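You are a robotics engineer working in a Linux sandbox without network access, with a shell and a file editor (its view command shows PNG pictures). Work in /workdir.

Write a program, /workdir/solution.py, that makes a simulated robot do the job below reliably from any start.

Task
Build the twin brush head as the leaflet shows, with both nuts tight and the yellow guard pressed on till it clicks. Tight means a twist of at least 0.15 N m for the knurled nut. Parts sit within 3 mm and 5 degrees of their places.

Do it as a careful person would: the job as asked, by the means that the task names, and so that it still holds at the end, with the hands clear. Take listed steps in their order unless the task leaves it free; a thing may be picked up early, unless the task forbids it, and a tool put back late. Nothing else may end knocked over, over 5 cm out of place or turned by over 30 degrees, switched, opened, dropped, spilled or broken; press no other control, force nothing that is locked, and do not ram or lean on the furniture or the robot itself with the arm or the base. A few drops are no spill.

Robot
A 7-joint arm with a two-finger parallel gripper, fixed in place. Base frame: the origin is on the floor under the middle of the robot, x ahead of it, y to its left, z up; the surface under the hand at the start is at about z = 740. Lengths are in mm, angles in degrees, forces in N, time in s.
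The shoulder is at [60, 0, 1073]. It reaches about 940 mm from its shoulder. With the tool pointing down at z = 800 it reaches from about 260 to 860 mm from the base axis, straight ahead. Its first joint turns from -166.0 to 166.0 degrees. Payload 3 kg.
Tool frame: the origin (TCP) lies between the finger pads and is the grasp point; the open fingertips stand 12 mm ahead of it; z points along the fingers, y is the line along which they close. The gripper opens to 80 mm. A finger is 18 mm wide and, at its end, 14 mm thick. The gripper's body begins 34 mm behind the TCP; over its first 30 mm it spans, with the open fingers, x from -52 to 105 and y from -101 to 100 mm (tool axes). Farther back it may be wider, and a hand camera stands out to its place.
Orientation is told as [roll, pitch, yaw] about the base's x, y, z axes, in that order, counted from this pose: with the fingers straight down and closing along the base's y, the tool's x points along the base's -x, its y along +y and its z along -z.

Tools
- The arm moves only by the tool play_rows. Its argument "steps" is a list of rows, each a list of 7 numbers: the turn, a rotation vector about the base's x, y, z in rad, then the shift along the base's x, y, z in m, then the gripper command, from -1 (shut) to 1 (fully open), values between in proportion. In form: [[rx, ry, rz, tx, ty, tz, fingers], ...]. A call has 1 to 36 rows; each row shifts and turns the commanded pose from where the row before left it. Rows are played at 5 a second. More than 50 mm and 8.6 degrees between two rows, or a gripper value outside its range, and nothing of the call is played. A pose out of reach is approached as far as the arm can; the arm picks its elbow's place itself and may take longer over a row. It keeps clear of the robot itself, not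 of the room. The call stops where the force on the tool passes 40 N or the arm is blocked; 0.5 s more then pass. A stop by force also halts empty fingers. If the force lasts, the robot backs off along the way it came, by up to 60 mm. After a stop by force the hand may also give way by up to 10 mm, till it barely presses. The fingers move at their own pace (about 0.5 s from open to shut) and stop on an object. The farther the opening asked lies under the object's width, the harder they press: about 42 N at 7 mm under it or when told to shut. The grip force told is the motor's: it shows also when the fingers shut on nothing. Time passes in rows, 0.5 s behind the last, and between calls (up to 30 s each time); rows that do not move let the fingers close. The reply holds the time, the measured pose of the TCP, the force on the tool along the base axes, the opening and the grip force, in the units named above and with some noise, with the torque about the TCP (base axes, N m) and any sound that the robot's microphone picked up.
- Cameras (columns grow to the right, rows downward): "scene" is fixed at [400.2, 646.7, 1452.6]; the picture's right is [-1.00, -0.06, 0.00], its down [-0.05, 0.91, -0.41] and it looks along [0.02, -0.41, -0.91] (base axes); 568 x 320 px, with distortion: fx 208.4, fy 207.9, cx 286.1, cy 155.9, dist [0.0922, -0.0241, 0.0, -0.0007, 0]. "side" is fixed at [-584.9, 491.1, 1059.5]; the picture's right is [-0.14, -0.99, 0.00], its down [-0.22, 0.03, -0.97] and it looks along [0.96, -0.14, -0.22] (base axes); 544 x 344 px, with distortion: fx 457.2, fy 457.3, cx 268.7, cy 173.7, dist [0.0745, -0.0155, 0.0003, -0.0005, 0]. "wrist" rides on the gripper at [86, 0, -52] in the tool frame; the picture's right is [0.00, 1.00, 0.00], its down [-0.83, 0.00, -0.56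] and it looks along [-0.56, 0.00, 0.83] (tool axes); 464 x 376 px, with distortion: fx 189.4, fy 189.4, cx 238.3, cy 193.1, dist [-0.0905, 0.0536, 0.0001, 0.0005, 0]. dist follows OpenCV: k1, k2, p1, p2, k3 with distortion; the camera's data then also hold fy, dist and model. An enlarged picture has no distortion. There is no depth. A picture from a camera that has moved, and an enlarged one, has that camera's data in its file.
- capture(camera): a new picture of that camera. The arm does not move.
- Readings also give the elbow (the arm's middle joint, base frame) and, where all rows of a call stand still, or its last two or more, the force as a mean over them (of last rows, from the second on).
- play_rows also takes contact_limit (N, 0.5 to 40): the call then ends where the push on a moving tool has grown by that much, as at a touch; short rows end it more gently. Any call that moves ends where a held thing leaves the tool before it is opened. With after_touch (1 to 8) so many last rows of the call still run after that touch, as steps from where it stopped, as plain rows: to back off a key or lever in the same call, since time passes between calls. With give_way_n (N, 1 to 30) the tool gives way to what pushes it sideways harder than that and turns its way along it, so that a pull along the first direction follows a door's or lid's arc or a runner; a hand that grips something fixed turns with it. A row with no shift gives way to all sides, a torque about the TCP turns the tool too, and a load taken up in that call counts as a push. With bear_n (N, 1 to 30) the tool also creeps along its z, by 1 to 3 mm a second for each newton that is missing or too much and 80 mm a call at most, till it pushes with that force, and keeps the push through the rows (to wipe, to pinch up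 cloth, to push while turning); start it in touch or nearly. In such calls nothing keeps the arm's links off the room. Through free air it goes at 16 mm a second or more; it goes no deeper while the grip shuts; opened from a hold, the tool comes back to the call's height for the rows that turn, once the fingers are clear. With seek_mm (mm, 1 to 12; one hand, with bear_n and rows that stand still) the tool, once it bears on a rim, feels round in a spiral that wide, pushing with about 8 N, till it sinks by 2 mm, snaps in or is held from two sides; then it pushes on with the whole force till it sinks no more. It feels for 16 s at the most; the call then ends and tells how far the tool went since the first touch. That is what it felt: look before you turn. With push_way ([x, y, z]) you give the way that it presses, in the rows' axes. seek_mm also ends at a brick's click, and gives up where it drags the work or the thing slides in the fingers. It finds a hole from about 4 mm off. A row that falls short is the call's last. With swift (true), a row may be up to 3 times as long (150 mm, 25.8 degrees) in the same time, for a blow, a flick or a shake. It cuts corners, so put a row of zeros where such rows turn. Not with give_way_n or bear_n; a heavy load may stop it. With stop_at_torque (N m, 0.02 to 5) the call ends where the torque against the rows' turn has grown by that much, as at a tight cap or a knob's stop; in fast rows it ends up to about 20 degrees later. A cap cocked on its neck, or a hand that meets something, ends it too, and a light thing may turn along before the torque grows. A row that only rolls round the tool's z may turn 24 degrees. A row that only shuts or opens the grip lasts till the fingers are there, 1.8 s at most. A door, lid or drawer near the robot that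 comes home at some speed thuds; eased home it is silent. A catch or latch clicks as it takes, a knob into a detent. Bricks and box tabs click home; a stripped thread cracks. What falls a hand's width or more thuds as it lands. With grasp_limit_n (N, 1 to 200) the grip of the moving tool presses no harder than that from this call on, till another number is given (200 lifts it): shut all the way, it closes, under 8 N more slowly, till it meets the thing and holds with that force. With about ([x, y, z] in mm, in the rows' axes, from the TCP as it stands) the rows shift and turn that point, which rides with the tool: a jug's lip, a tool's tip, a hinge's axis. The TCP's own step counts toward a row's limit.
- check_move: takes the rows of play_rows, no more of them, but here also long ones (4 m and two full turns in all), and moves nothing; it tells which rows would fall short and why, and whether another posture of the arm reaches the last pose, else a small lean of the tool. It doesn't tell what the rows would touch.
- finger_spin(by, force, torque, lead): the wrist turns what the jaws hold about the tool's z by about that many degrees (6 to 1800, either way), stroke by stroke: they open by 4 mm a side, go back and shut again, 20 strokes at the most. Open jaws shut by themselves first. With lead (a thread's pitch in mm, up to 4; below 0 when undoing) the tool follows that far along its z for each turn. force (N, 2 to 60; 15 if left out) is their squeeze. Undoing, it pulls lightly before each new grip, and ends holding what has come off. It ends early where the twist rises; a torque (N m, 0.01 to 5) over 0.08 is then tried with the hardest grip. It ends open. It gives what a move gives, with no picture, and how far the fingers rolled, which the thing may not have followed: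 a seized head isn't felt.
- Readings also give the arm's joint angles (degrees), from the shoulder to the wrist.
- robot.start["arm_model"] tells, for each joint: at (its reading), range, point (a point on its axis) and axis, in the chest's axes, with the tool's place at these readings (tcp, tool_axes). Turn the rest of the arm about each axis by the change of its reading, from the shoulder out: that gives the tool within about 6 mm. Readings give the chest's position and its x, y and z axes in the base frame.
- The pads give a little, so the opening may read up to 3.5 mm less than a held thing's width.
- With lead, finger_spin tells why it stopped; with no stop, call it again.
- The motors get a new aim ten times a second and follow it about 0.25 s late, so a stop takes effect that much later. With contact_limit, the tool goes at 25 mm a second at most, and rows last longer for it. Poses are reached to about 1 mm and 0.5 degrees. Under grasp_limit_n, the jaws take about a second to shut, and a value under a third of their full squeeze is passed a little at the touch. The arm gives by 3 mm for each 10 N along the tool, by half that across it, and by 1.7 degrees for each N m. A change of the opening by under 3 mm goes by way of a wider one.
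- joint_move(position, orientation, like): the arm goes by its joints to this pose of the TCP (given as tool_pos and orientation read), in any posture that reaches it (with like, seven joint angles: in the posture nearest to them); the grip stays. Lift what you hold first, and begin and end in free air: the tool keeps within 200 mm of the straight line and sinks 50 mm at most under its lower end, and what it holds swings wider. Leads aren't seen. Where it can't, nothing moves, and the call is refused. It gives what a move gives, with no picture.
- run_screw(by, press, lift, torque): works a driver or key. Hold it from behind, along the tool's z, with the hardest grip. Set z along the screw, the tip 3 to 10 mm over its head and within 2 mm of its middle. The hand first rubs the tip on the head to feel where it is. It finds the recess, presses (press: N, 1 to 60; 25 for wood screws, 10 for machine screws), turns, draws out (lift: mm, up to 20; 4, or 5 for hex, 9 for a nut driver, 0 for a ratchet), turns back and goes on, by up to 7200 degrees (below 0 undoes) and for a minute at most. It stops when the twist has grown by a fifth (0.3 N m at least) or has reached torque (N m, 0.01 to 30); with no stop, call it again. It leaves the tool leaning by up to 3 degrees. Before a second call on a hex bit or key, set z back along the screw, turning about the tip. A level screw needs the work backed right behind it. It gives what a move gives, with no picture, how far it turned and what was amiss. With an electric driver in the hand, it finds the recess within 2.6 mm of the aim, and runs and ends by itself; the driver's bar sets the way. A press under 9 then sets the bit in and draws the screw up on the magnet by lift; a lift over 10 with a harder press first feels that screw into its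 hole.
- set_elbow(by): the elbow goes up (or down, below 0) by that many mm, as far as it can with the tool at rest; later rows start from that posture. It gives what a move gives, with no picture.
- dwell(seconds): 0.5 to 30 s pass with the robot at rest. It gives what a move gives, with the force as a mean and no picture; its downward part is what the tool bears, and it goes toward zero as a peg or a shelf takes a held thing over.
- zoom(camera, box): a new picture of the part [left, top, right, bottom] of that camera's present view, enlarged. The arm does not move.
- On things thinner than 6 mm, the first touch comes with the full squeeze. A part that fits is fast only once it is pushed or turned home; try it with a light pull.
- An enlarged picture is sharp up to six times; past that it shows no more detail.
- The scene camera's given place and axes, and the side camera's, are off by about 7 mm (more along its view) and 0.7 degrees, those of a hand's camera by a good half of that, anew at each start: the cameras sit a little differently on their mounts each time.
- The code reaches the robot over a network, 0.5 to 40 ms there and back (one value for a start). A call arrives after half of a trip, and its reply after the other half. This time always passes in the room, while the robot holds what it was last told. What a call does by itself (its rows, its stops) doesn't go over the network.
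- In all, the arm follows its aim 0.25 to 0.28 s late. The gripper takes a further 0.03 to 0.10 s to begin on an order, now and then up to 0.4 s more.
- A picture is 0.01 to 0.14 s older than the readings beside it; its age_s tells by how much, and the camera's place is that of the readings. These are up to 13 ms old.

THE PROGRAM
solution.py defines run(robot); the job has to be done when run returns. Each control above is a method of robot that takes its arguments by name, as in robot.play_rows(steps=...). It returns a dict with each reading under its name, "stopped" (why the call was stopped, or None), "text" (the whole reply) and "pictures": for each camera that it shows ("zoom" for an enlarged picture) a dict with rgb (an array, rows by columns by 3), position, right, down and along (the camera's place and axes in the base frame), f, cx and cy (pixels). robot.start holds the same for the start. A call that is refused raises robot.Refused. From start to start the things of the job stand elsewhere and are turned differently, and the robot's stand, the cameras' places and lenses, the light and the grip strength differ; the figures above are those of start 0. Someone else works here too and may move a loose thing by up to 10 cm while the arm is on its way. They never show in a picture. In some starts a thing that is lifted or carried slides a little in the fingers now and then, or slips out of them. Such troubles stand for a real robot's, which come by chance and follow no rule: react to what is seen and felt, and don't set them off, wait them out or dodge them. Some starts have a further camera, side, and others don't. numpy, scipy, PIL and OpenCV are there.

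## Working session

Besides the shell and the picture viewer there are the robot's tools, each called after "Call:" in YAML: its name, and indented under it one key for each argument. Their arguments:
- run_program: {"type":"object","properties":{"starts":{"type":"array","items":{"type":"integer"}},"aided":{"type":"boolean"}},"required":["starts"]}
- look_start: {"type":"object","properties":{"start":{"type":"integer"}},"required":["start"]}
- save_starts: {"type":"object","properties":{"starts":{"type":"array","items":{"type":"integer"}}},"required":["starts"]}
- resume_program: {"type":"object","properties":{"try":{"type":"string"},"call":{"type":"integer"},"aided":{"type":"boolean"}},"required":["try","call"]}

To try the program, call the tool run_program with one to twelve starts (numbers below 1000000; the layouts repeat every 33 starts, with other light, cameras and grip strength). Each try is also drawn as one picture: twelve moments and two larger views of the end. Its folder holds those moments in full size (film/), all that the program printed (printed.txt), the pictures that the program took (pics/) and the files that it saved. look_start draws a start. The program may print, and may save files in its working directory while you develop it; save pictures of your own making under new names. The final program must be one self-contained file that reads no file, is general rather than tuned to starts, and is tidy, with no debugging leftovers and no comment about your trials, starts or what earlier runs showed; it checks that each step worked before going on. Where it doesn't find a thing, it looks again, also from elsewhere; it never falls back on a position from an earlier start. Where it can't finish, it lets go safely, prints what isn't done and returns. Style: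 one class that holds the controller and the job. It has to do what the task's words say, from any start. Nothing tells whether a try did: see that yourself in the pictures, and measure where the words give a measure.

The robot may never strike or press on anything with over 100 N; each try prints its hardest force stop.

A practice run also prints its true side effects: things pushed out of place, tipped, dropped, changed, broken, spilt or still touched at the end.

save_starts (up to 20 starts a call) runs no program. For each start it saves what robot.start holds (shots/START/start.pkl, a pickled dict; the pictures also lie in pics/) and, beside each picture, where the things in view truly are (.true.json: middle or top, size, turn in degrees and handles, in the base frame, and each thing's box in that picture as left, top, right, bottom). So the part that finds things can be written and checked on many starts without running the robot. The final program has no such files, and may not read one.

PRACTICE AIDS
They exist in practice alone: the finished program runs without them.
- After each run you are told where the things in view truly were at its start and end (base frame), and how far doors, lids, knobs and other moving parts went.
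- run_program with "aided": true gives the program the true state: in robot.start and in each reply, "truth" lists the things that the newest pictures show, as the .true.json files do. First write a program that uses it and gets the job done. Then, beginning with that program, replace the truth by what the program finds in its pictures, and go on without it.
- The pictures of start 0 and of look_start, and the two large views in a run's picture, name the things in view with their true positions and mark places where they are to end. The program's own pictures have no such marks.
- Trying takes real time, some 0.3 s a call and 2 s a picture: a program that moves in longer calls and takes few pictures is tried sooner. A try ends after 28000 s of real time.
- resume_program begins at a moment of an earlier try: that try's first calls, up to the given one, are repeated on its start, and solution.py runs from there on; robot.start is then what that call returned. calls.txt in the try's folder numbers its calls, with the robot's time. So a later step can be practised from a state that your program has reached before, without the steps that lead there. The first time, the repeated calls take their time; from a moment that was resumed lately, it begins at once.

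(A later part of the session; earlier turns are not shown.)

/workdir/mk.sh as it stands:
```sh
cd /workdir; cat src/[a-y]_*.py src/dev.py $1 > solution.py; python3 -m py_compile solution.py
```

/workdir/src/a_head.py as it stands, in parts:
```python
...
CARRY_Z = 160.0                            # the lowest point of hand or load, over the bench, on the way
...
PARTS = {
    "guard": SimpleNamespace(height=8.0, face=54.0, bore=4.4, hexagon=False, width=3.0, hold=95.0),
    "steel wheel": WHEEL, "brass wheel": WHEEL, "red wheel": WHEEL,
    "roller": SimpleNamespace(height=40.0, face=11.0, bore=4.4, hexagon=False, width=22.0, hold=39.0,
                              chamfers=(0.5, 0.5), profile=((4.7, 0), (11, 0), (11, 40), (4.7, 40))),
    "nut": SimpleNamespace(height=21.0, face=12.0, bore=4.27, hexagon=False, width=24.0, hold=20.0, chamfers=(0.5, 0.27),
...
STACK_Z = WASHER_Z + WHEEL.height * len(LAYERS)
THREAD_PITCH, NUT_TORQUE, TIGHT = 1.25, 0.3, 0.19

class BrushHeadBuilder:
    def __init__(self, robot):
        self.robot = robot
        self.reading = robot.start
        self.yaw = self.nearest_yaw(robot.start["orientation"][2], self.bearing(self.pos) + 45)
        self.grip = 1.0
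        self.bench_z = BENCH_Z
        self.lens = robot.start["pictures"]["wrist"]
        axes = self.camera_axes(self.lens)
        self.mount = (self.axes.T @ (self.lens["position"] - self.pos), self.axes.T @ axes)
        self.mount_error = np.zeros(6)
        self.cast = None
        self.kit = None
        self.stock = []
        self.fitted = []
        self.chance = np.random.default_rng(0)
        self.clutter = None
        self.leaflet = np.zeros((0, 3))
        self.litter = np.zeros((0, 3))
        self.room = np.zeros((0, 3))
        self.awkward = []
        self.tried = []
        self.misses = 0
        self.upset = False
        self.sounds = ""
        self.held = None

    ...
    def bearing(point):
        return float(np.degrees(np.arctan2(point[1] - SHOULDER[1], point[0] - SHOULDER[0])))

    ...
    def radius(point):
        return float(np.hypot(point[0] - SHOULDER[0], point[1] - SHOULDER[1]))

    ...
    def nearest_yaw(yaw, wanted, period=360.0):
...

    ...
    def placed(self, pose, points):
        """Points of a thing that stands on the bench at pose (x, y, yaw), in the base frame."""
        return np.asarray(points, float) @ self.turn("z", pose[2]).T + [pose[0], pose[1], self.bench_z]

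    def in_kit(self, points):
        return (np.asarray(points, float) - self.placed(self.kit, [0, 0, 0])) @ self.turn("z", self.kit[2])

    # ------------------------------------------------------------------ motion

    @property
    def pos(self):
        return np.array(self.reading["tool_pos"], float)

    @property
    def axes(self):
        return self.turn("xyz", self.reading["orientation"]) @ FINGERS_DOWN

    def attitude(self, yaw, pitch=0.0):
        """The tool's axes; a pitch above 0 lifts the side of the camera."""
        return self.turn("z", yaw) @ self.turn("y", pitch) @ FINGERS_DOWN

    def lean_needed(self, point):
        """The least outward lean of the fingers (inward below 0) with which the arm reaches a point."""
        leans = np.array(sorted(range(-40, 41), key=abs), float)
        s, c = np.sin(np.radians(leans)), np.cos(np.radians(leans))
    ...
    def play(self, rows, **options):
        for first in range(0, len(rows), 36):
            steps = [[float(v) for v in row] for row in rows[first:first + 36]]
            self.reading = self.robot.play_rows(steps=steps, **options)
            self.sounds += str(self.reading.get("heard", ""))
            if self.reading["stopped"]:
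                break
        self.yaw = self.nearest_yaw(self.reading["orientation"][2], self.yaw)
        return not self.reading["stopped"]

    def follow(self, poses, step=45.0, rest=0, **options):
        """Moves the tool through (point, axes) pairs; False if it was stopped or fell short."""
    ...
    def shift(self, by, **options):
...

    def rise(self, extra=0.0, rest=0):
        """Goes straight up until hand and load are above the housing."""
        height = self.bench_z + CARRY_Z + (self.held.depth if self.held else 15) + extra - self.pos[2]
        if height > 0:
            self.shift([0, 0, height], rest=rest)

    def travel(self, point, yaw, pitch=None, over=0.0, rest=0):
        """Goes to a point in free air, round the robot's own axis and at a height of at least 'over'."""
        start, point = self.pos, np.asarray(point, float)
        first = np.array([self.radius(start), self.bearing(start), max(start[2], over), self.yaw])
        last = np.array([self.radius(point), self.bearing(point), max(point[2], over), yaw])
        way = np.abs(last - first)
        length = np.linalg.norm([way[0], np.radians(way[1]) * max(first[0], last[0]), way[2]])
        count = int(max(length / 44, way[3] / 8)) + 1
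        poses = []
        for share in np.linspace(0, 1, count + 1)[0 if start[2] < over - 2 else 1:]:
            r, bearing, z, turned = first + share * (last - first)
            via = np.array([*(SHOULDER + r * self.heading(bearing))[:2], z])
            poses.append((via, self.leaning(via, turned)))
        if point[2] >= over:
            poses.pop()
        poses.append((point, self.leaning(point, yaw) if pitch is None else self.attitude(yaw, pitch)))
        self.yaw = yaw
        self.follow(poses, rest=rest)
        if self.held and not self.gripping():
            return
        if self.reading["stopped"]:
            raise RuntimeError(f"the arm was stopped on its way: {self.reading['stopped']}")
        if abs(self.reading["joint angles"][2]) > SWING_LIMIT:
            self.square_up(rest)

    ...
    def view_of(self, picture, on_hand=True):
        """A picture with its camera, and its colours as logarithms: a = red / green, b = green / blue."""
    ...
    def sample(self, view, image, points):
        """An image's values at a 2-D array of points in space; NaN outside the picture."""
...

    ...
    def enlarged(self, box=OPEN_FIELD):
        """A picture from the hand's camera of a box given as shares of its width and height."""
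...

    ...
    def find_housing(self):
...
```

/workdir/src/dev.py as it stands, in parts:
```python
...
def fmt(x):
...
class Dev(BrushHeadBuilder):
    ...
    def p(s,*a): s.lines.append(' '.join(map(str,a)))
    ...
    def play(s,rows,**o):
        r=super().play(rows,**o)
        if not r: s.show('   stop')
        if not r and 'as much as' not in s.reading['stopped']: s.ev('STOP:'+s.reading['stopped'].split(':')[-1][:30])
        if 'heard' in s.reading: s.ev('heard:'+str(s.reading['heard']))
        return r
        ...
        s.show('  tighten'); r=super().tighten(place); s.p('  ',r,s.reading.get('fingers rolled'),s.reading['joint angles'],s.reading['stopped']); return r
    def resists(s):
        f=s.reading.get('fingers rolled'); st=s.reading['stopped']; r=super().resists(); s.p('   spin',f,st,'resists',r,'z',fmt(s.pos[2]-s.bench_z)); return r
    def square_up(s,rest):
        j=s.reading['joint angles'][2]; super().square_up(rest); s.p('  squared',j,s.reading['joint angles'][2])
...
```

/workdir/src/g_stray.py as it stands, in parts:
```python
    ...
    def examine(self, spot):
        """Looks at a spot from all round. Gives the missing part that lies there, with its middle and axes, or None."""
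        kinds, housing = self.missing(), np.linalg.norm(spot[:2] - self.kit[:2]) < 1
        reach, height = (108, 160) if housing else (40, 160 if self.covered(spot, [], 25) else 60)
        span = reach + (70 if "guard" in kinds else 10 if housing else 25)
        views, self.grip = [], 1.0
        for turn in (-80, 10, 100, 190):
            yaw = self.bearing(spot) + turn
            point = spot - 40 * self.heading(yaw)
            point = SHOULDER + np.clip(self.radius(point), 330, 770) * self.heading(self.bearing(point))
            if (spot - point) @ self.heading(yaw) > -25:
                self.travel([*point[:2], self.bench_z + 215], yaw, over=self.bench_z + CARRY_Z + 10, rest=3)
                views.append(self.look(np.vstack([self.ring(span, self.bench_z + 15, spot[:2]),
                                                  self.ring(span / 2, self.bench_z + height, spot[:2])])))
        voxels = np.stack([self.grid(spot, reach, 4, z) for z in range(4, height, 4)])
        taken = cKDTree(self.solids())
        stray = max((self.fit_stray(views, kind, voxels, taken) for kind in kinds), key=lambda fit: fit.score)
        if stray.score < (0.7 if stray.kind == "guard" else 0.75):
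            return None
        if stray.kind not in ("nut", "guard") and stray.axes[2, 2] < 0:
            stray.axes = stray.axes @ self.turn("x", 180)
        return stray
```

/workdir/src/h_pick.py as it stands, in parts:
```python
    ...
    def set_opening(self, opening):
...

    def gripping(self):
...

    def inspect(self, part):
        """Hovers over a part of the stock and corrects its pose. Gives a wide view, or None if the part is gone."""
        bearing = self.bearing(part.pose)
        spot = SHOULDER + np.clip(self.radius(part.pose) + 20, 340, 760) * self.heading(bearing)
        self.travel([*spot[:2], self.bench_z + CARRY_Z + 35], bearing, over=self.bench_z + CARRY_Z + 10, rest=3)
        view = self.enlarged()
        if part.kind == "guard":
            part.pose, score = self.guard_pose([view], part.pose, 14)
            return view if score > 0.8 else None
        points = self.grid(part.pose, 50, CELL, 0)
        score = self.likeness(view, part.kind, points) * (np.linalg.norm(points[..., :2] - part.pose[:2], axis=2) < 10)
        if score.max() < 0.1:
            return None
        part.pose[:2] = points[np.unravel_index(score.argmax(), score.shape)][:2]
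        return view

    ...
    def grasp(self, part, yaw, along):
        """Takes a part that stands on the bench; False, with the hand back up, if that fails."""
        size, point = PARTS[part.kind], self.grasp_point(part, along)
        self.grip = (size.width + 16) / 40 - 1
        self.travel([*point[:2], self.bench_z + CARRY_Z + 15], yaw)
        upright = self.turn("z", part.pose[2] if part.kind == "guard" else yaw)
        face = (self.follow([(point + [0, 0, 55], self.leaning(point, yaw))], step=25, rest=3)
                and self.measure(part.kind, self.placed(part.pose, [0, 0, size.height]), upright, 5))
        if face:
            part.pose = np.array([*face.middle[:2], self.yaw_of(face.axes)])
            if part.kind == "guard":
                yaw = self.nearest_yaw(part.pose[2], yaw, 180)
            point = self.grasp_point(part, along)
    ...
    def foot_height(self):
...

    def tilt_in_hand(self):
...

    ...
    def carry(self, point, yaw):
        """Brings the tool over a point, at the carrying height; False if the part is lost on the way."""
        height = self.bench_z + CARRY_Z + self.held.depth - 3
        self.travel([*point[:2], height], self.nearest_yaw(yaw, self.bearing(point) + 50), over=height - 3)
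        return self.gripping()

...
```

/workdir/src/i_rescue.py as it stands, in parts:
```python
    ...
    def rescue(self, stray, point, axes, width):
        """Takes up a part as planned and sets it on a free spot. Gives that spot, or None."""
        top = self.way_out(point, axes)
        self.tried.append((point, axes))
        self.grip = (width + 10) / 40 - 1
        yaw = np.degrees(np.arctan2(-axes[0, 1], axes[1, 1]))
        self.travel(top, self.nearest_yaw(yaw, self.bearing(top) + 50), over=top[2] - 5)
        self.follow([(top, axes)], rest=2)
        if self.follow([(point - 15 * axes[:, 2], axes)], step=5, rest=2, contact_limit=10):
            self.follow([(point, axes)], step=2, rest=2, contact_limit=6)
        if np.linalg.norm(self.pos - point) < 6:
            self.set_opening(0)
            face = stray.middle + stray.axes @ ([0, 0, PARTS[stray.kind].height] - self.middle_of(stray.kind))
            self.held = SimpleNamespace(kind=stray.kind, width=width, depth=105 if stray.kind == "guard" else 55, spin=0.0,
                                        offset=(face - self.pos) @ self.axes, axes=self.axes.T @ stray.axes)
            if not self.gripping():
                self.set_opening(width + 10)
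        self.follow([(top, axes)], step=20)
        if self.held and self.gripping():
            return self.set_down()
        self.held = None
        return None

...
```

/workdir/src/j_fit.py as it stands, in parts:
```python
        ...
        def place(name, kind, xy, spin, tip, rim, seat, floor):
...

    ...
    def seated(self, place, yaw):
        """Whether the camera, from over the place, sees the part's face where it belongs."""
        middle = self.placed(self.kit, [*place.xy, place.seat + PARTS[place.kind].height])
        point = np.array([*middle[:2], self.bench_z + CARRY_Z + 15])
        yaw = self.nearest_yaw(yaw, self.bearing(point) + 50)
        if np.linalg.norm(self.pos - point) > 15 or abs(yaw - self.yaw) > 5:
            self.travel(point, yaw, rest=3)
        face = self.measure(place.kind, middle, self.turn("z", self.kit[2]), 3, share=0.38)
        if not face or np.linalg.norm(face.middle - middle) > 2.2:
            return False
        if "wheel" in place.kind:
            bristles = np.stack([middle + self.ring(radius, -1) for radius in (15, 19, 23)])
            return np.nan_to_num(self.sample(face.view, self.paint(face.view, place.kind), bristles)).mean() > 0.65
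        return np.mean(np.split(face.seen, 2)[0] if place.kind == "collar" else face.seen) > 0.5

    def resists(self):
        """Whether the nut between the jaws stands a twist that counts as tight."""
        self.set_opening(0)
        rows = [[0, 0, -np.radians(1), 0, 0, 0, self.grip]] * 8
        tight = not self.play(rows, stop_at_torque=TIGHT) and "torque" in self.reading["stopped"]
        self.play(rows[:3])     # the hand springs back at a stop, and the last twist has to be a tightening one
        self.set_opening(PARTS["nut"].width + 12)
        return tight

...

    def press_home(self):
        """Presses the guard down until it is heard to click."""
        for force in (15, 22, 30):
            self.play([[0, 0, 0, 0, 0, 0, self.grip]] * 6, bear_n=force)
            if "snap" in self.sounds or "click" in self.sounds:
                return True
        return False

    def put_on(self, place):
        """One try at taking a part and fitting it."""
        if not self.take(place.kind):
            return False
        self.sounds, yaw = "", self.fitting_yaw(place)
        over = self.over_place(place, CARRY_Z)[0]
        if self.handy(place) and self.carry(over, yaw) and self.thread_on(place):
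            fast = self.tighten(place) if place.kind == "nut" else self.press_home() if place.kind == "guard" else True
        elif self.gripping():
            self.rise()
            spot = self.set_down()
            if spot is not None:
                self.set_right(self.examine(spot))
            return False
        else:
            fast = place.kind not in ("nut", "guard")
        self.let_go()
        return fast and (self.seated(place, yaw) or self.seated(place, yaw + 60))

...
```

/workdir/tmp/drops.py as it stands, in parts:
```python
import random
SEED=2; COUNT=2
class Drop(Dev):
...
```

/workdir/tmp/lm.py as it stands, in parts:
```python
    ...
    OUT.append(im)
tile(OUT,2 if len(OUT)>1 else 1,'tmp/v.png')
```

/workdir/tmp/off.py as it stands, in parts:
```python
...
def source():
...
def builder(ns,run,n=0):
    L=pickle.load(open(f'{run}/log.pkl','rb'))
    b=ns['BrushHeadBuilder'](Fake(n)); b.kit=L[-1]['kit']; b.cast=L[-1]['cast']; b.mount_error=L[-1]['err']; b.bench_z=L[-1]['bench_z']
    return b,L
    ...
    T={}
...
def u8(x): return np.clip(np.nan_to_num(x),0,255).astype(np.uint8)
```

```bash
cd /workdir && cat > tmp/sub.py <<'EOF'
def sub(f,a,b,c=1):
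    f='src/'+f; s=open(f).read(); assert s.count(a)==c,(f,a,s.count(a)); open(f,'w').write(s.replace(a,b))
EOF
python3 - <<'EOF'
exec(open('tmp/sub.py').read())
sub('a_head.py','''        self.yaw = self.nearest_yaw(robot.start["orientation"][2], self.bearing(self.pos) + 45)
''','')
sub('a_head.py','''    def attitude(self, yaw, pitch=0.0):
''','''    @property
    def yaw(self):
        """The tool's yaw, counted on past half a turn as the wrist is wound."""
        joints = self.reading["joint angles"]
        return self.nearest_yaw(self.reading["orientation"][2], joints[0] + joints[2] - joints[6])

    def attitude(self, yaw, pitch=0.0):
''')
sub('a_head.py','''        self.yaw = self.nearest_yaw(self.reading["orientation"][2], self.yaw)
''','')
sub('a_head.py','''        self.yaw = yaw
''','')
sub('a_head.py','''    def rise(self, extra=0.0, rest=0):
        """Goes straight up until hand and load are above the housing."""
        height = self.bench_z + CARRY_Z + (self.held.depth if self.held else 15) + extra - self.pos[2]
        if height > 0:
            self.shift([0, 0, height], rest=rest)

    def travel(self, point, yaw, pitch=None, over=0.0, rest=0):
        """Goes to a point in free air, round the robot's own axis and at a height of at least 'over'."""
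        start, point = self.pos, np.asarray(point, float)
''','''    def safe_height(self):
        """The height of the TCP at which hand and load pass over the housing."""
        return self.bench_z + CARRY_Z + (self.held.depth if self.held else 15)

    def rise(self, extra=0.0, rest=0):
        if self.pos[2] < self.safe_height() + extra - 1:
            self.shift([0, 0, self.safe_height() + extra - self.pos[2]], rest=rest)

    def travel(self, point, yaw, pitch=None, rest=0):
        """Goes to a point in free air, round the robot's own axis and above the housing."""
        if self.pos[2] < self.safe_height() - 10:
            self.rise(rest=1)
        start, point, over = self.pos, np.asarray(point, float), self.safe_height() - 3
''')
sub('a_head.py','''        for share in np.linspace(0, 1, count + 1)[0 if start[2] < over - 2 else 1:]:
''','''        for share in np.linspace(0, 1, count + 1)[0 if start[2] < over - 2 else 1:-1]:
''')
sub('a_head.py','''        if point[2] >= over:
            poses.pop()
''','')
sub('a_head.py','''np.array([self.radius(point), self.bearing(point), max(point[2], over), yaw])''','''np.array([self.radius(point), self.bearing(point), point[2], yaw])''')
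sub('g_stray.py',', yaw, over=self.bench_z + CARRY_Z + 10, rest=3)',', yaw, rest=3)')
sub('h_pick.py',', bearing, over=self.bench_z + CARRY_Z + 10, rest=3)',', bearing, rest=3)')
sub('h_pick.py','''        height = self.bench_z + CARRY_Z + self.held.depth - 3
        self.travel([*point[:2], height], self.nearest_yaw(yaw, self.bearing(point) + 50), over=height - 3)
''','''        self.travel([*point[:2], self.safe_height()], self.nearest_yaw(yaw, self.bearing(point) + 50))
''')
sub('h_pick.py','self.travel([*point[:2], self.bench_z + CARRY_Z + 15], yaw)','self.travel([*point[:2], self.safe_height()], yaw)')
sub('j_fit.py','point = np.array([*middle[:2], self.bench_z + CARRY_Z + 15])','point = np.array([*middle[:2], self.safe_height()])')
sub('i_rescue.py',', over=top[2] - 5)',')')
sub('i_rescue.py','''        self.follow([(top, axes)], step=20)
        if self.held and self.gripping():
''','''        if not self.follow([(top, axes)], step=20):
            self.follow([(top, axes)], step=10)
        if self.held and self.gripping():
''')
s=open('src/j_fit.py').read()
a=s.index('    def resists(self):'); b=s.index('    def press_home')
s=s[:a]+'''    def regrip(self, place, height):
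        """Opens the jaws and sets the hand upright on the axis of a stud, with some turn in reserve."""
        self.set_opening(PARTS["nut"].width + 12)
        yaw = max(self.yaw, min(self.yaw + 60, self.bearing(self.pos) - 40))
        self.follow([(self.placed(self.kit, [*place.xy, height]), self.attitude(yaw))], step=2, rest=2)

    def resists(self):
        """Whether the nut between the jaws stands a twist that counts as tight."""
        self.set_opening(0)
        rows = [[0, 0, -np.radians(6), 0, 0, 0, self.grip]] * 4
        tight = not self.play(rows, stop_at_torque=TIGHT) and "torque" in self.reading["stopped"]
        self.play(rows[:2])     # the hand springs back at a stop, and the last twist has to be a tightening one
        self.set_opening(PARTS["nut"].width + 12)
        return tight

    def tighten(self, place):
        """Runs the nut that the hand holds on its stud down until it is tight."""
        if np.linalg.norm(self.held.offset[:2]) > 1.2 or self.tilt_in_hand() > 1.5:
            self.regrip(place, self.foot_height() + PARTS["nut"].hold)
        for _ in range(7):
            self.reading = self.robot.finger_spin(by=850, force=15, torque=NUT_TORQUE, lead=THREAD_PITCH)
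            self.regrip(place, place.floor + 1)
            if self.resists():
                return True
        return False

'''+s[b:]
open('src/j_fit.py','w').write(s)
sub('a_head.py','TIGHT = 1.25, 0.3, 0.19','TIGHT = 1.25, 0.3, 0.17')
sub('dev.py',"    def resists(s):\n        f=s.reading.get('fingers rolled'); st=s.reading['stopped']; r=super().resists(); s.p('   spin',f,st,'resists',r,'z',fmt(s.pos[2]-s.bench_z)); return r\n",
"    def regrip(s,*a):\n        s.p('   spin',s.reading.get('fingers rolled'),s.reading['stopped'],'z',fmt(s.pos[2]-s.bench_z),'J',s.reading['joint angles']); super().regrip(*a)\n    def resists(s):\n        r=super().resists(); s.p('   resists',r); return r\n")
sub('dev.py',"'as much as' not in s.reading['stopped']","'as much as' not in s.reading['stopped'] and 'torque' not in s.reading['stopped']")
EOF
sed -n '/def safe_height/,/def square_up/p' src/a_head.py; grep -n "self.yaw" src/*.py | cut -c1-140
```

```text
    def safe_height(self):
        """The height of the TCP at which hand and load pass over the housing."""
        return self.bench_z + CARRY_Z + (self.held.depth if self.held else 15)

    def rise(self, extra=0.0, rest=0):
        if self.pos[2] < self.safe_height() + extra - 1:
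            self.shift([0, 0, self.safe_height() + extra - self.pos[2]], rest=rest)

    def travel(self, point, yaw, pitch=None, rest=0):
        """Goes to a point in free air, round the robot's own axis and above the housing."""
        if self.pos[2] < self.safe_height() - 10:
            self.rise(rest=1)
        start, point, over = self.pos, np.asarray(point, float), self.safe_height() - 3
        first = np.array([self.radius(start), self.bearing(start), max(start[2], over), self.yaw])
        last = np.array([self.radius(point), self.bearing(point), point[2], yaw])
        way = np.abs(last - first)
        length = np.linalg.norm([way[0], np.radians(way[1]) * max(first[0], last[0]), way[2]])
        count = int(max(length / 44, way[3] / 8)) + 1
        poses = []
        for share in np.linspace(0, 1, count + 1)[0 if start[2] < over - 2 else 1:-1]:
            r, bearing, z, turned = first + share * (last - first)
            via = np.array([*(SHOULDER + r * self.heading(bearing))[:2], z])
            poses.append((via, self.leaning(via, turned)))
        poses.append((point, self.leaning(point, yaw) if pitch is None else self.attitude(yaw, pitch)))
        self.follow(poses, rest=rest)
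        if self.held and not self.gripping():
            return
        if self.reading["stopped"]:
            raise RuntimeError(f"the arm was stopped on its way: {self.reading['stopped']}")
        if abs(self.reading["joint angles"][2]) > SWING_LIMIT:
            self.square_up(rest)

    def square_up(self, rest):
src/a_head.py:208:        first = np.array([self.radius(start), self.bearing(start), max(start[2], over), self.yaw])
src/h_pick.py:49:            if gap > 3 and self.yaw_allowed(yaw, point) and abs(self.lean_needed(point)) <= 6:
src/h_pick.py:66:            part.pose = np.array([*face.middle[:2], self.yaw_of(face.axes)])
src/i_rescue.py:37:        best_turn = (180 if tilt > 60 else -110) - self.yaw_of(tilted @ turned)
src/i_rescue.py:168:                self.stock.append(SimpleNamespace(kind=stray.kind, pose=np.array([*foot[:2], self.yaw_of(stray.axes)])))
src/j_fit.py:30:                and self.yaw_allowed(self.fitting_yaw(place), self.kit))
src/j_fit.py:66:        if np.linalg.norm(self.pos - point) > 15 or abs(yaw - self.yaw) > 5:
src/j_fit.py:79:        yaw = max(self.yaw, min(self.yaw + 60, self.bearing(self.pos) - 40))
```

```bash
cd /workdir && python3 - <<'EOF'
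exec(open('tmp/sub.py').read())
sub('a_head.py','''        if self.pos[2] < self.safe_height() + extra - 1:
            self.shift([0, 0, self.safe_height() + extra - self.pos[2]], rest=rest)
''','''        for step in (45, 20, 10, 5):
            height = self.safe_height() + extra - self.pos[2]
            if height < 6 or self.shift([0, 0, height], step=step, rest=rest) or not self.reading["stopped"]:
                return
        raise RuntimeError(f"the hand could not be lifted: {self.reading['stopped']}")
''')
sub('a_head.py','''        if self.pos[2] < self.safe_height() - 10:
            self.rise(rest=1)
        start, point, over = self.pos, np.asarray(point, float), self.safe_height() - 3
        first = np.array([self.radius(start), self.bearing(start), max(start[2], over), self.yaw])
''','''        self.rise()
        first = np.array([self.radius(self.pos), self.bearing(self.pos), self.pos[2], self.yaw])
''')
sub('a_head.py','[0 if start[2] < over - 2 else 1:-1]','[1:-1]')
EOF
sed -i 's/^SEED=2; COUNT=2/SEED=3; COUNT=2/' tmp/drops.py && sh mk.sh tmp/drops.py && python3 tmp/chk.py
```

```text
undefined set()
unused {'__init__', 'build'}
undef names set()
unused globals set()
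```

Call:
run_program:
  starts: [0,5,6,12,15,17,18,19]

```text
start 0: the program ran to its end; ended at 1094 s after 510 calls; force stops 0; side effects: none; picture: runs/025_start0/film.png
truly, at the start (base frame, mm): steel wire wheel middle [23.0, 580.0, 747.0], turned -136.0 degrees; spacer collar middle [429.0, 182.0, 747.0], turned -4.0 degrees; steel wire wheel middle [224.0, 395.0, 747.0], turned 24.0 degrees; spacer collar middle [348.0, 198.0, 747.0], turned -101.0 degrees; brass wire wheel middle [115.0, 681.0, 747.0], turned -138.0 degrees; spacer collar middle [438.0, 250.0, 747.0], turned -146.0 degrees; brass wire wheel middle [185.0, 632.0, 747.0], turned -20.0 degrees; spacer collar middle [343.0, 293.0, 747.0], turned -55.0 degrees; red nylon wheel middle [248.0, 730.0, 747.0], turned -158.0 degrees; spacer collar middle [345.0, 641.0, 747.0], turned -31.0 degrees; red nylon wheel middle [87.0, 519.0, 747.0], turned -81.0 degrees; spacer collar middle [488.0, 527.0, 747.0], turned -72.0 degrees; guide roller middle [539.0, 152.0, 760.0], turned -11.0 degrees; guide roller middle [295.0, 268.0, 760.0], turned -34.0 degrees; knurled nut middle [648.0, 341.0, 750.0], turned 88.0 degrees; knurled nut middle [215.0, 500.0, 750.0], turned 135.0 degrees
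truly, at the end (base frame, mm): steel wire wheel middle [364.0, 492.0, 804.0], turned -165.0 degrees; spacer collar middle [329.0, 526.0, 860.0], turned 75.0 degrees; steel wire wheel middle [329.0, 527.0, 790.0], turned 75.0 degrees; spacer collar middle [363.0, 492.0, 846.0], turned -45.0 degrees; brass wire wheel middle [364.0, 492.0, 832.0], turned -105.0 degrees; spacer collar middle [329.0, 526.0, 832.0], turned -105.0 degrees; brass wire wheel middle [329.0, 526.0, 818.0], turned 15.0 degrees; spacer collar middle [364.0, 492.0, 818.0], turned -107.0 degrees; red nylon wheel middle [329.0, 526.0, 846.0], turned -165.0 degrees; spacer collar middle [364.0, 492.0, 790.0], turned -105.0 degrees; red nylon wheel middle [364.0, 492.0, 860.0], turned -45.0 degrees; guide roller middle [322.0, 460.0, 800.0], turned -28.0 degrees; guide roller middle [298.0, 484.0, 800.0], turned -140.0 degrees; knurled nut middle [364.0, 492.0, 878.0], turned 113.0 degrees; knurled nut middle [329.0, 526.0, 878.0], turned -118.0 degrees; yellow guard middle [371.0, 534.0, 828.0], turned -45.0 degrees
done 17 real 1453 DROP:rol@885 nograsp:rol@887 survey@923 ex:rol@954 rescue:rol@954 setdown:rol@976 ex:rol@1010 heard:snap@1086

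start 5: the program ran to its end; ended at 1355 s after 638 calls; force stops 0; side effects: none; picture: runs/025_start5/film.png
truly, at the start (base frame, mm): steel wire wheel middle [653.0, 319.0, 747.0], turned -77.0 degrees; spacer collar middle [752.0, 193.0, 747.0], turned 134.0 degrees; steel wire wheel middle [456.0, 332.0, 747.0], turned 127.0 degrees; spacer collar middle [441.0, 220.0, 747.0], turned 158.0 degrees; brass wire wheel middle [469.0, 430.0, 747.0], turned -59.0 degrees; spacer collar middle [429.0, -134.0, 747.0], turned -110.0 degrees; brass wire wheel middle [637.0, 456.0, 747.0], turned -121.0 degrees; spacer collar middle [587.0, -121.0, 747.0], turned -111.0 degrees; red nylon wheel middle [565.0, 278.0, 747.0], turned -177.0 degrees; spacer collar middle [492.0, -216.0, 747.0], turned 86.0 degrees; red nylon wheel middle [437.0, 130.0, 747.0], turned 63.0 degrees; spacer collar middle [504.0, 45.0, 747.0], turned -5.0 degrees; guide roller middle [453.0, -35.0, 760.0], turned -145.0 degrees; guide roller middle [527.0, -46.0, 760.0], turned -122.0 degrees; knurled nut middle [662.0, -162.0, 750.0], turned 168.0 degrees; knurled nut middle [743.0, -115.0, 750.0], turned 151.0 degrees
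truly, at the end (base frame, mm): steel wire wheel middle [605.0, 140.0, 790.0], turned -30.0 degrees; spacer collar middle [605.0, 139.0, 804.0], turned -90.0 degrees; steel wire wheel middle [605.0, 91.0, 804.0], turned 150.0 degrees; spacer collar middle [605.0, 90.0, 818.0], turned 150.0 degrees; brass wire wheel middle [605.0, 139.0, 818.0], turned -30.0 degrees; spacer collar middle [605.0, 90.0, 846.0], turned -30.0 degrees; brass wire wheel middle [605.0, 90.0, 832.0], turned -91.0 degrees; spacer collar middle [605.0, 139.0, 832.0], turned -30.0 degrees; red nylon wheel middle [605.0, 139.0, 846.0], turned -30.0 degrees; spacer collar middle [605.0, 139.0, 860.0], turned 150.0 degrees; red nylon wheel middle [605.0, 90.0, 860.0], turned 92.0 degrees; spacer collar middle [605.0, 90.0, 790.0], turned 149.0 degrees; guide roller middle [553.0, 98.0, 800.0], turned 180.0 degrees; guide roller middle [553.0, 132.0, 800.0], turned -161.0 degrees; knurled nut middle [605.0, 90.0, 878.0], turned 96.0 degrees; knurled nut middle [605.0, 139.0, 878.0], turned -166.0 degrees
done 17 real 1751 DROP:col@128 nograsp:col@130 survey@168 ex:col@198 rescue:col@198 STOP: the held thing left the tool;@220 survey@260 ex:col@290 slid:col@548 STOP: the held thing left the tool;@599 nograsp:red@600 survey@637 ex:red@671 heard:thud@921 nograsp:nut@922 survey@960 ex:nut@987 rescue:nut@987 setdown:nut@1008 ex:nut@1044 heard:snap@1346

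start 6: the program ran to its end; ended at 1375 s after 638 calls; force stops 0; side effects: none; picture: runs/025_start6/film.png
truly, at the start (base frame, mm): steel wire wheel middle [370.0, -171.0, 747.0], turned -45.0 degrees; spacer collar middle [460.0, -497.0, 747.0], turned -92.0 degrees; steel wire wheel middle [772.0, -234.0, 747.0], turned -53.0 degrees; spacer collar middle [341.0, -551.0, 747.0], turned 125.0 degrees; brass wire wheel middle [596.0, -239.0, 747.0], turned -52.0 degrees; spacer collar middle [206.0, -286.0, 747.0], turned -171.0 degrees; brass wire wheel middle [487.0, -23.0, 747.0], turned -121.0 degrees; spacer collar middle [168.0, -449.0, 747.0], turned -157.0 degrees; red nylon wheel middle [664.0, -130.0, 747.0], turned -31.0 degrees; spacer collar middle [524.0, -396.0, 747.0], turned 44.0 degrees; red nylon wheel middle [297.0, -400.0, 747.0], turned -80.0 degrees; spacer collar middle [117.0, -484.0, 747.0], turned -178.0 degrees; guide roller middle [251.0, -494.0, 760.0], turned -24.0 degrees; guide roller middle [218.0, -521.0, 760.0], turned 130.0 degrees; knurled nut middle [322.0, -296.0, 750.0], turned 125.0 degrees; knurled nut middle [217.0, -349.0, 750.0], turned 52.0 degrees
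truly, at the end (base frame, mm): steel wire wheel middle [455.0, -329.0, 790.0], turned -15.0 degrees; spacer collar middle [456.0, -329.0, 804.0], turned -135.0 degrees; steel wire wheel middle [421.0, -364.0, 804.0], turned -15.0 degrees; spacer collar middle [421.0, -364.0, 818.0], turned -135.0 degrees; brass wire wheel middle [455.0, -329.0, 818.0], turned -15.0 degrees; spacer collar middle [456.0, -329.0, 832.0], turned -75.0 degrees; brass wire wheel middle [421.0, -364.0, 832.0], turned -135.0 degrees; spacer collar middle [421.0, -364.0, 846.0], turned -75.0 degrees; red nylon wheel middle [421.0, -364.0, 860.0], turned -14.0 degrees; spacer collar middle [421.0, -364.0, 790.0], turned -75.0 degrees; red nylon wheel middle [455.0, -329.0, 846.0], turned -15.0 degrees; spacer collar middle [455.0, -329.0, 860.0], turned -75.0 degrees; guide roller middle [413.0, -298.0, 800.0], turned -127.0 degrees; guide roller middle [389.0, -322.0, 800.0], turned 114.0 degrees; knurled nut middle [456.0, -329.0, 878.0], turned -136.0 degrees; knurled nut middle [421.0, -364.0, 878.0], turned 106.0 degrees
done 17 real 1844 rescue:gua@71 setdown:gua@107 ex:gua@138 nograsp:bra@276 survey@312 ex:bra@345 STOP: the held thing left the tool;@536 heard:thud@536 unseated@540 unseated@543 survey@581 ex:-@611 ex:col@631 rescue:col@631 setdown:col@652 ex:col@690 slid:rol@1204 DROP:gua@1249 nograsp:gua@1252 survey@1297 ex:gua@1326 heard:snap@1369

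start 12: the program ran to its end; ended at 1288 s after 584 calls; force stops 0; side effects: none; picture: runs/025_start12/film.png
truly, at the start (base frame, mm): steel wire wheel middle [451.0, 357.0, 747.0], turned -157.0 degrees; spacer collar middle [648.0, -146.0, 747.0], turned 116.0 degrees; steel wire wheel middle [662.0, 356.0, 747.0], turned -177.0 degrees; spacer collar middle [660.0, 127.0, 747.0], turned -180.0 degrees; brass wire wheel middle [390.0, 472.0, 747.0], turned 13.0 degrees; spacer collar middle [440.0, -89.0, 747.0], turned 58.0 degrees; brass wire wheel middle [548.0, 474.0, 747.0], turned -103.0 degrees; spacer collar middle [561.0, 34.0, 747.0], turned -21.0 degrees; red nylon wheel middle [348.0, 363.0, 747.0], turned 52.0 degrees; spacer collar middle [412.0, 28.0, 747.0], turned -90.0 degrees; red nylon wheel middle [568.0, 350.0, 747.0], turned 65.0 degrees; spacer collar middle [628.0, 13.0, 747.0], turned -69.0 degrees; guide roller middle [383.0, 78.0, 760.0], turned 67.0 degrees; guide roller middle [417.0, -34.0, 760.0], turned 101.0 degrees; knurled nut middle [578.0, -146.0, 750.0], turned 70.0 degrees; knurled nut middle [570.0, -86.0, 750.0], turned 114.0 degrees
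truly, at the end (base frame, mm): steel wire wheel middle [555.0, 239.0, 790.0], turned 90.0 degrees; spacer collar middle [555.0, 239.0, 860.0], turned -151.0 degrees; steel wire wheel middle [555.0, 190.0, 804.0], turned -90.0 degrees; spacer collar middle [555.0, 190.0, 790.0], turned 150.0 degrees; brass wire wheel middle [555.0, 190.0, 832.0], turned 30.0 degrees; spacer collar middle [555.0, 190.0, 846.0], turned 90.0 degrees; brass wire wheel middle [555.0, 239.0, 818.0], turned -90.0 degrees; spacer collar middle [555.0, 239.0, 804.0], turned 30.0 degrees; red nylon wheel middle [555.0, 190.0, 860.0], turned 150.0 degrees; spacer collar middle [555.0, 239.0, 832.0], turned -89.0 degrees; red nylon wheel middle [555.0, 239.0, 846.0], turned -150.0 degrees; spacer collar middle [555.0, 190.0, 818.0], turned -30.0 degrees; guide roller middle [503.0, 232.0, 800.0], turned 9.0 degrees; guide roller middle [503.0, 198.0, 800.0], turned 61.0 degrees; knurled nut middle [555.0, 190.0, 878.0], turned -160.0 degrees; knurled nut middle [555.0, 239.0, 878.0], turned 152.0 degrees
done 17 real 1747 DROP:ste@102 nograsp:ste@105 survey@141 ex:ste@173 slid:red@429 DROP:rol@1023 nograsp:rol@1026 survey@1068 ex:rol@1101 rescue:gua@1133 setdown:gua@1146 ex:gua@1182 slid:gua@1212 setdown:gua@1214 ex:gua@1243 heard:snap@1280

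start 15: the program ran to its end; ended at 1090 s after 494 calls; force stops 0; side effects: none; picture: runs/025_start15/film.png
truly, at the start (base frame, mm): steel wire wheel middle [561.0, 481.0, 747.0], turned -144.0 degrees; spacer collar middle [287.0, 299.0, 747.0], turned -44.0 degrees; steel wire wheel middle [265.0, 539.0, 747.0], turned 144.0 degrees; spacer collar middle [349.0, 279.0, 747.0], turned 105.0 degrees; brass wire wheel middle [214.0, 674.0, 747.0], turned 133.0 degrees; spacer collar middle [456.0, 308.0, 747.0], turned 61.0 degrees; brass wire wheel middle [254.0, 759.0, 747.0], turned 131.0 degrees; spacer collar middle [566.0, 153.0, 747.0], turned 143.0 degrees; red nylon wheel middle [155.0, 552.0, 747.0], turned 139.0 degrees; spacer collar middle [492.0, 175.0, 747.0], turned 148.0 degrees; red nylon wheel middle [368.0, 642.0, 747.0], turned -4.0 degrees; spacer collar middle [528.0, 205.0, 747.0], turned -79.0 degrees; guide roller middle [577.0, 53.0, 760.0], turned 90.0 degrees; guide roller middle [748.0, 219.0, 760.0], turned 61.0 degrees; knurled nut middle [715.0, 376.0, 750.0], turned -57.0 degrees; knurled nut middle [635.0, 87.0, 750.0], turned 81.0 degrees
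truly, at the end (base frame, mm): steel wire wheel middle [400.0, 456.0, 790.0], turned -165.0 degrees; spacer collar middle [435.0, 421.0, 818.0], turned 15.0 degrees; steel wire wheel middle [435.0, 421.0, 804.0], turned -164.0 degrees; spacer collar middle [400.0, 456.0, 804.0], turned 135.0 degrees; brass wire wheel middle [400.0, 456.0, 818.0], turned 135.0 degrees; spacer collar middle [435.0, 421.0, 790.0], turned 75.0 degrees; brass wire wheel middle [435.0, 421.0, 832.0], turned 135.0 degrees; spacer collar middle [400.0, 456.0, 860.0], turned -106.0 degrees; red nylon wheel middle [435.0, 421.0, 860.0], turned 136.0 degrees; spacer collar middle [435.0, 421.0, 846.0], turned -165.0 degrees; red nylon wheel middle [400.0, 456.0, 846.0], turned 15.0 degrees; spacer collar middle [400.0, 456.0, 832.0], turned 15.0 degrees; guide roller middle [393.0, 390.0, 800.0], turned 87.0 degrees; guide roller middle [369.0, 414.0, 800.0], turned 39.0 degrees; knurled nut middle [400.0, 456.0, 878.0], turned 178.0 degrees; knurled nut middle [435.0, 421.0, 878.0], turned -137.0 degrees
done 17 real 1423 rescue:nut@420 setdown:nut@445 ex:nut@481 DROP:gua@977 heard:thud@979 nograsp:gua@980 survey@1017 ex:gua@1045 heard:snap@1083

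start 17: the program ran to its end; ended at 1526 s after 714 calls; force stops 0; side effects: none; picture: runs/025_start17/film.png
truly, at the start (base frame, mm): steel wire wheel middle [232.0, 582.0, 747.0], turned 7.0 degrees; spacer collar middle [534.0, 366.0, 747.0], turned -116.0 degrees; steel wire wheel middle [396.0, 709.0, 747.0], turned 128.0 degrees; spacer collar middle [312.0, 370.0, 747.0], turned -118.0 degrees; brass wire wheel middle [144.0, 686.0, 747.0], turned -59.0 degrees; spacer collar middle [700.0, 403.0, 747.0], turned -1.0 degrees; brass wire wheel middle [213.0, 830.0, 747.0], turned -94.0 degrees; spacer collar middle [291.0, 676.0, 747.0], turned 128.0 degrees; red nylon wheel middle [67.0, 626.0, 747.0], turned -35.0 degrees; spacer collar middle [596.0, 411.0, 747.0], turned 95.0 degrees; red nylon wheel middle [337.0, 766.0, 747.0], turned -33.0 degrees; spacer collar middle [628.0, 311.0, 747.0], turned 178.0 degrees; guide roller middle [506.0, 220.0, 760.0], turned -74.0 degrees; guide roller middle [621.0, 151.0, 760.0], turned -173.0 degrees; knurled nut middle [551.0, 565.0, 750.0], turned 147.0 degrees; knurled nut middle [692.0, 324.0, 750.0], turned 156.0 degrees
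truly, at the end (base frame, mm): steel wire wheel middle [400.0, 527.0, 790.0], turned 15.0 degrees; spacer collar middle [400.0, 526.0, 804.0], turned -45.0 degrees; steel wire wheel middle [435.0, 491.0, 804.0], turned -165.0 degrees; spacer collar middle [434.0, 491.0, 790.0], turned 16.0 degrees; brass wire wheel middle [400.0, 527.0, 818.0], turned -45.0 degrees; spacer collar middle [400.0, 526.0, 860.0], turned 74.0 degrees; brass wire wheel middle [435.0, 492.0, 832.0], turned -105.0 degrees; spacer collar middle [400.0, 526.0, 832.0], turned 135.0 degrees; red nylon wheel middle [435.0, 491.0, 860.0], turned -44.0 degrees; spacer collar middle [435.0, 491.0, 818.0], turned 135.0 degrees; red nylon wheel middle [400.0, 526.0, 846.0], turned -46.0 degrees; spacer collar middle [434.0, 492.0, 846.0], turned -44.0 degrees; guide roller middle [368.0, 485.0, 800.0], turned -179.0 degrees; guide roller middle [392.0, 460.0, 800.0], turned -129.0 degrees; knurled nut middle [400.0, 526.0, 878.0], turned -162.0 degrees; knurled nut middle [435.0, 492.0, 878.0], turned -141.0 degrees
done 17 real 2032 rescue:gua@70 survey@145 ex:gua@173 rescue:gua@173 setdown:gua@195 ex:gua@233 rescue:red@233 setdown:red@264 STOP: the held thing left the tool;@275 survey@315 ex:red@348 rescue:bra@348 setdown:bra@372 ex:bra@412 DROP:col@491 heard:thud@493 nograsp:col@494 survey@530 ex:col@562 STOP: the held thing left the tool;@718 heard:thud@718 unseated@719 unseated@722 survey@758 ex:bra@790 STOP: the held thing left the tool;@862 nograsp:col@863 survey@899 ex:col@927 heard:snap@1518

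start 18: the program ran to its end; ended at 1259 s after 559 calls; force stops 0; side effects: none; picture: runs/025_start18/film.png
truly, at the start (base frame, mm): steel wire wheel middle [250.0, 596.0, 747.0], turned 71.0 degrees; spacer collar middle [635.0, 69.0, 747.0], turned -104.0 degrees; steel wire wheel middle [366.0, 521.0, 747.0], turned -128.0 degrees; spacer collar middle [319.0, 358.0, 747.0], turned -24.0 degrees; brass wire wheel middle [154.0, 552.0, 747.0], turned 140.0 degrees; spacer collar middle [749.0, 323.0, 747.0], turned 164.0 degrees; brass wire wheel middle [385.0, 756.0, 747.0], turned 122.0 degrees; spacer collar middle [549.0, 230.0, 747.0], turned 141.0 degrees; red nylon wheel middle [242.0, 436.0, 747.0], turned -94.0 degrees; spacer collar middle [427.0, 217.0, 747.0], turned 28.0 degrees; red nylon wheel middle [592.0, 492.0, 747.0], turned 154.0 degrees; spacer collar middle [725.0, 416.0, 747.0], turned -146.0 degrees; guide roller middle [471.0, 284.0, 760.0], turned -140.0 degrees; guide roller middle [713.0, 163.0, 760.0], turned 7.0 degrees; knurled nut middle [726.0, 264.0, 750.0], turned 133.0 degrees; knurled nut middle [691.0, 212.0, 750.0], turned -24.0 degrees
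truly, at the end (base frame, mm): steel wire wheel middle [505.0, 421.0, 804.0], turned 135.0 degrees; spacer collar middle [471.0, 456.0, 860.0], turned -45.0 degrees; steel wire wheel middle [471.0, 456.0, 790.0], turned 15.0 degrees; spacer collar middle [505.0, 421.0, 790.0], turned 17.0 degrees; brass wire wheel middle [505.0, 421.0, 832.0], turned 135.0 degrees; spacer collar middle [505.0, 421.0, 846.0], turned 75.0 degrees; brass wire wheel middle [471.0, 455.0, 818.0], turned -165.0 degrees; spacer collar middle [470.0, 456.0, 804.0], turned -166.0 degrees; red nylon wheel middle [505.0, 421.0, 860.0], turned -45.0 degrees; spacer collar middle [505.0, 421.0, 818.0], turned 75.0 degrees; red nylon wheel middle [470.0, 456.0, 846.0], turned 75.0 degrees; guide roller middle [439.0, 414.0, 800.0], turned -174.0 degrees; guide roller middle [463.0, 390.0, 800.0], turned 16.0 degrees; knurled nut middle [505.0, 421.0, 878.0], turned -64.0 degrees; knurled nut middle [471.0, 456.0, 878.0], turned -8.0 degrees; yellow guard middle [512.0, 463.0, 828.0], turned -45.0 degrees
done 17 real 1703 rescue:bra@64 setdown:bra@106 ex:bra@138 DROP:col@183 nograsp:col@186 survey@220 ex:col@253 rescue:col@502 setdown:col@523 ex:col@557 rescue:nut@655 setdown:nut@681 ex:nut@716 heard:snap@1253

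start 19: the program ran to its end; ended at 1145 s after 510 calls; force stops 0; side effects: none; picture: runs/025_start19/film.png
truly, at the start (base frame, mm): steel wire wheel middle [661.0, 513.0, 747.0], turned -16.0 degrees; spacer collar middle [586.0, 11.0, 747.0], turned 132.0 degrees; steel wire wheel middle [726.0, 305.0, 747.0], turned -34.0 degrees; spacer collar middle [540.0, -90.0, 747.0], turned 19.0 degrees; brass wire wheel middle [427.0, 484.0, 747.0], turned 0.0 degrees; spacer collar middle [699.0, 153.0, 747.0], turned -48.0 degrees; brass wire wheel middle [671.0, 424.0, 747.0], turned 178.0 degrees; spacer collar middle [489.0, 164.0, 747.0], turned 57.0 degrees; red nylon wheel middle [570.0, 438.0, 747.0], turned 76.0 degrees; spacer collar middle [637.0, 342.0, 747.0], turned -78.0 degrees; red nylon wheel middle [432.0, 266.0, 747.0], turned 135.0 degrees; spacer collar middle [440.0, 27.0, 747.0], turned -82.0 degrees; guide roller middle [613.0, 70.0, 760.0], turned 134.0 degrees; guide roller middle [639.0, -166.0, 760.0], turned -66.0 degrees; knurled nut middle [718.0, 42.0, 750.0], turned -120.0 degrees; knurled nut middle [694.0, -22.0, 750.0], turned -78.0 degrees
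truly, at the end (base frame, mm): steel wire wheel middle [605.0, 191.0, 804.0], turned -30.0 degrees; spacer collar middle [605.0, 239.0, 832.0], turned 150.0 degrees; steel wire wheel middle [605.0, 239.0, 790.0], turned 90.0 degrees; spacer collar middle [605.0, 239.0, 860.0], turned -90.0 degrees; brass wire wheel middle [605.0, 190.0, 832.0], turned -30.0 degrees; spacer collar middle [605.0, 190.0, 790.0], turned -90.0 degrees; brass wire wheel middle [605.0, 239.0, 818.0], turned -150.0 degrees; spacer collar middle [605.0, 239.0, 804.0], turned 150.0 degrees; red nylon wheel middle [605.0, 190.0, 860.0], turned 89.0 degrees; spacer collar middle [605.0, 190.0, 818.0], turned 90.0 degrees; red nylon wheel middle [605.0, 239.0, 846.0], turned -150.0 degrees; spacer collar middle [605.0, 190.0, 846.0], turned -31.0 degrees; guide roller middle [553.0, 232.0, 800.0], turned 67.0 degrees; guide roller middle [553.0, 198.0, 800.0], turned -10.0 degrees; knurled nut middle [605.0, 239.0, 878.0], turned 39.0 degrees; knurled nut middle [605.0, 190.0, 878.0], turned -56.0 degrees
done 17 real 1581 DROP:nut@427 nograsp:nut@430 survey@467 ex:nut@500 rescue:nut@500 setdown:nut@526 ex:nut@561 rescue:nut@561 setdown:nut@588 ex:nut@621 heard:snap@1139
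```

```bash
cd /workdir && cat > tmp/x10.py <<'EOF'
def run(robot):
    b=Dev(robot)
    b.find_housing()
    yaw=b.kit[2]-90
    p=b.placed(b.kit,[0,40,215])
    pic=None
    b.travel(p,b.nearest_yaw(b.kit[2]-90+180,b.bearing(p)+50),rest=1)
    b.travel(p,b.yaw,pitch=-25,rest=3)
    v=b.enlarged((0,0,1,1))
    x,z=np.meshgrid(np.linspace(-230,230,920),np.linspace(250,0,590))
    P=b.placed(b.kit,np.stack([x,210+z/1.6,z],-1))
    cv2.imwrite('leaf.png',np.nan_to_num(b.sample(v,v.rgb,P))[...,::-1].clip(0,255).astype(np.uint8))
EOF
python3 - <<'EOF'
import sys; sys.path.insert(0,'tmp')
from off import *
ns=source()
import os
runs={}
for r in sorted(glob.glob('runs/0[12]*_start*')):
    if os.path.exists(r+'/log.pkl') and int(r[5:8]) in (18,20,23,25): runs[int(r.split('start')[1])]=r
ims=[]
for n,r in sorted(runs.items()):
    b,L=builder(ns,r)
    S=[l for l in L if l['tag']=='survey'][:15]
    st=S[-1]['state']; lf=b.in_kit(st['leaflet']); foot=lf[:,1].min(); xm=(lf[:,0].min()+lf[:,0].max())/2
    x,z=np.meshgrid(np.linspace(-215,215,430)+xm,np.linspace(240,0,283))
    P=b.placed(b.kit,np.stack([x,foot+z/1.6,z],-1))
    best=None
    for l in S:
        v=b.view_of(l['pic']); im=b.sample(v,v.rgb,P); c=np.isfinite(im[...,0]).mean()
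        if best is None or c>best[0]: best=(c,im)
    im=u8(best[1]).copy(); cv2.putText(im,str(n),(5,20),0,.7,(255,0,0),2); ims.append(im)
    print(n,round(best[0],2),end='; ')
while len(ims)%4: ims.append(ims[0]*0)
cv2.imwrite('tmp/v.png',np.vstack([np.hstack(ims[i:i+4]) for i in range(0,len(ims),4)])[...,::-1])
EOF
```

```text
0 0.41; Traceback (most recent call last):
  File "<stdin>", line 12, in <module>
KeyError: 'leaflet'
```

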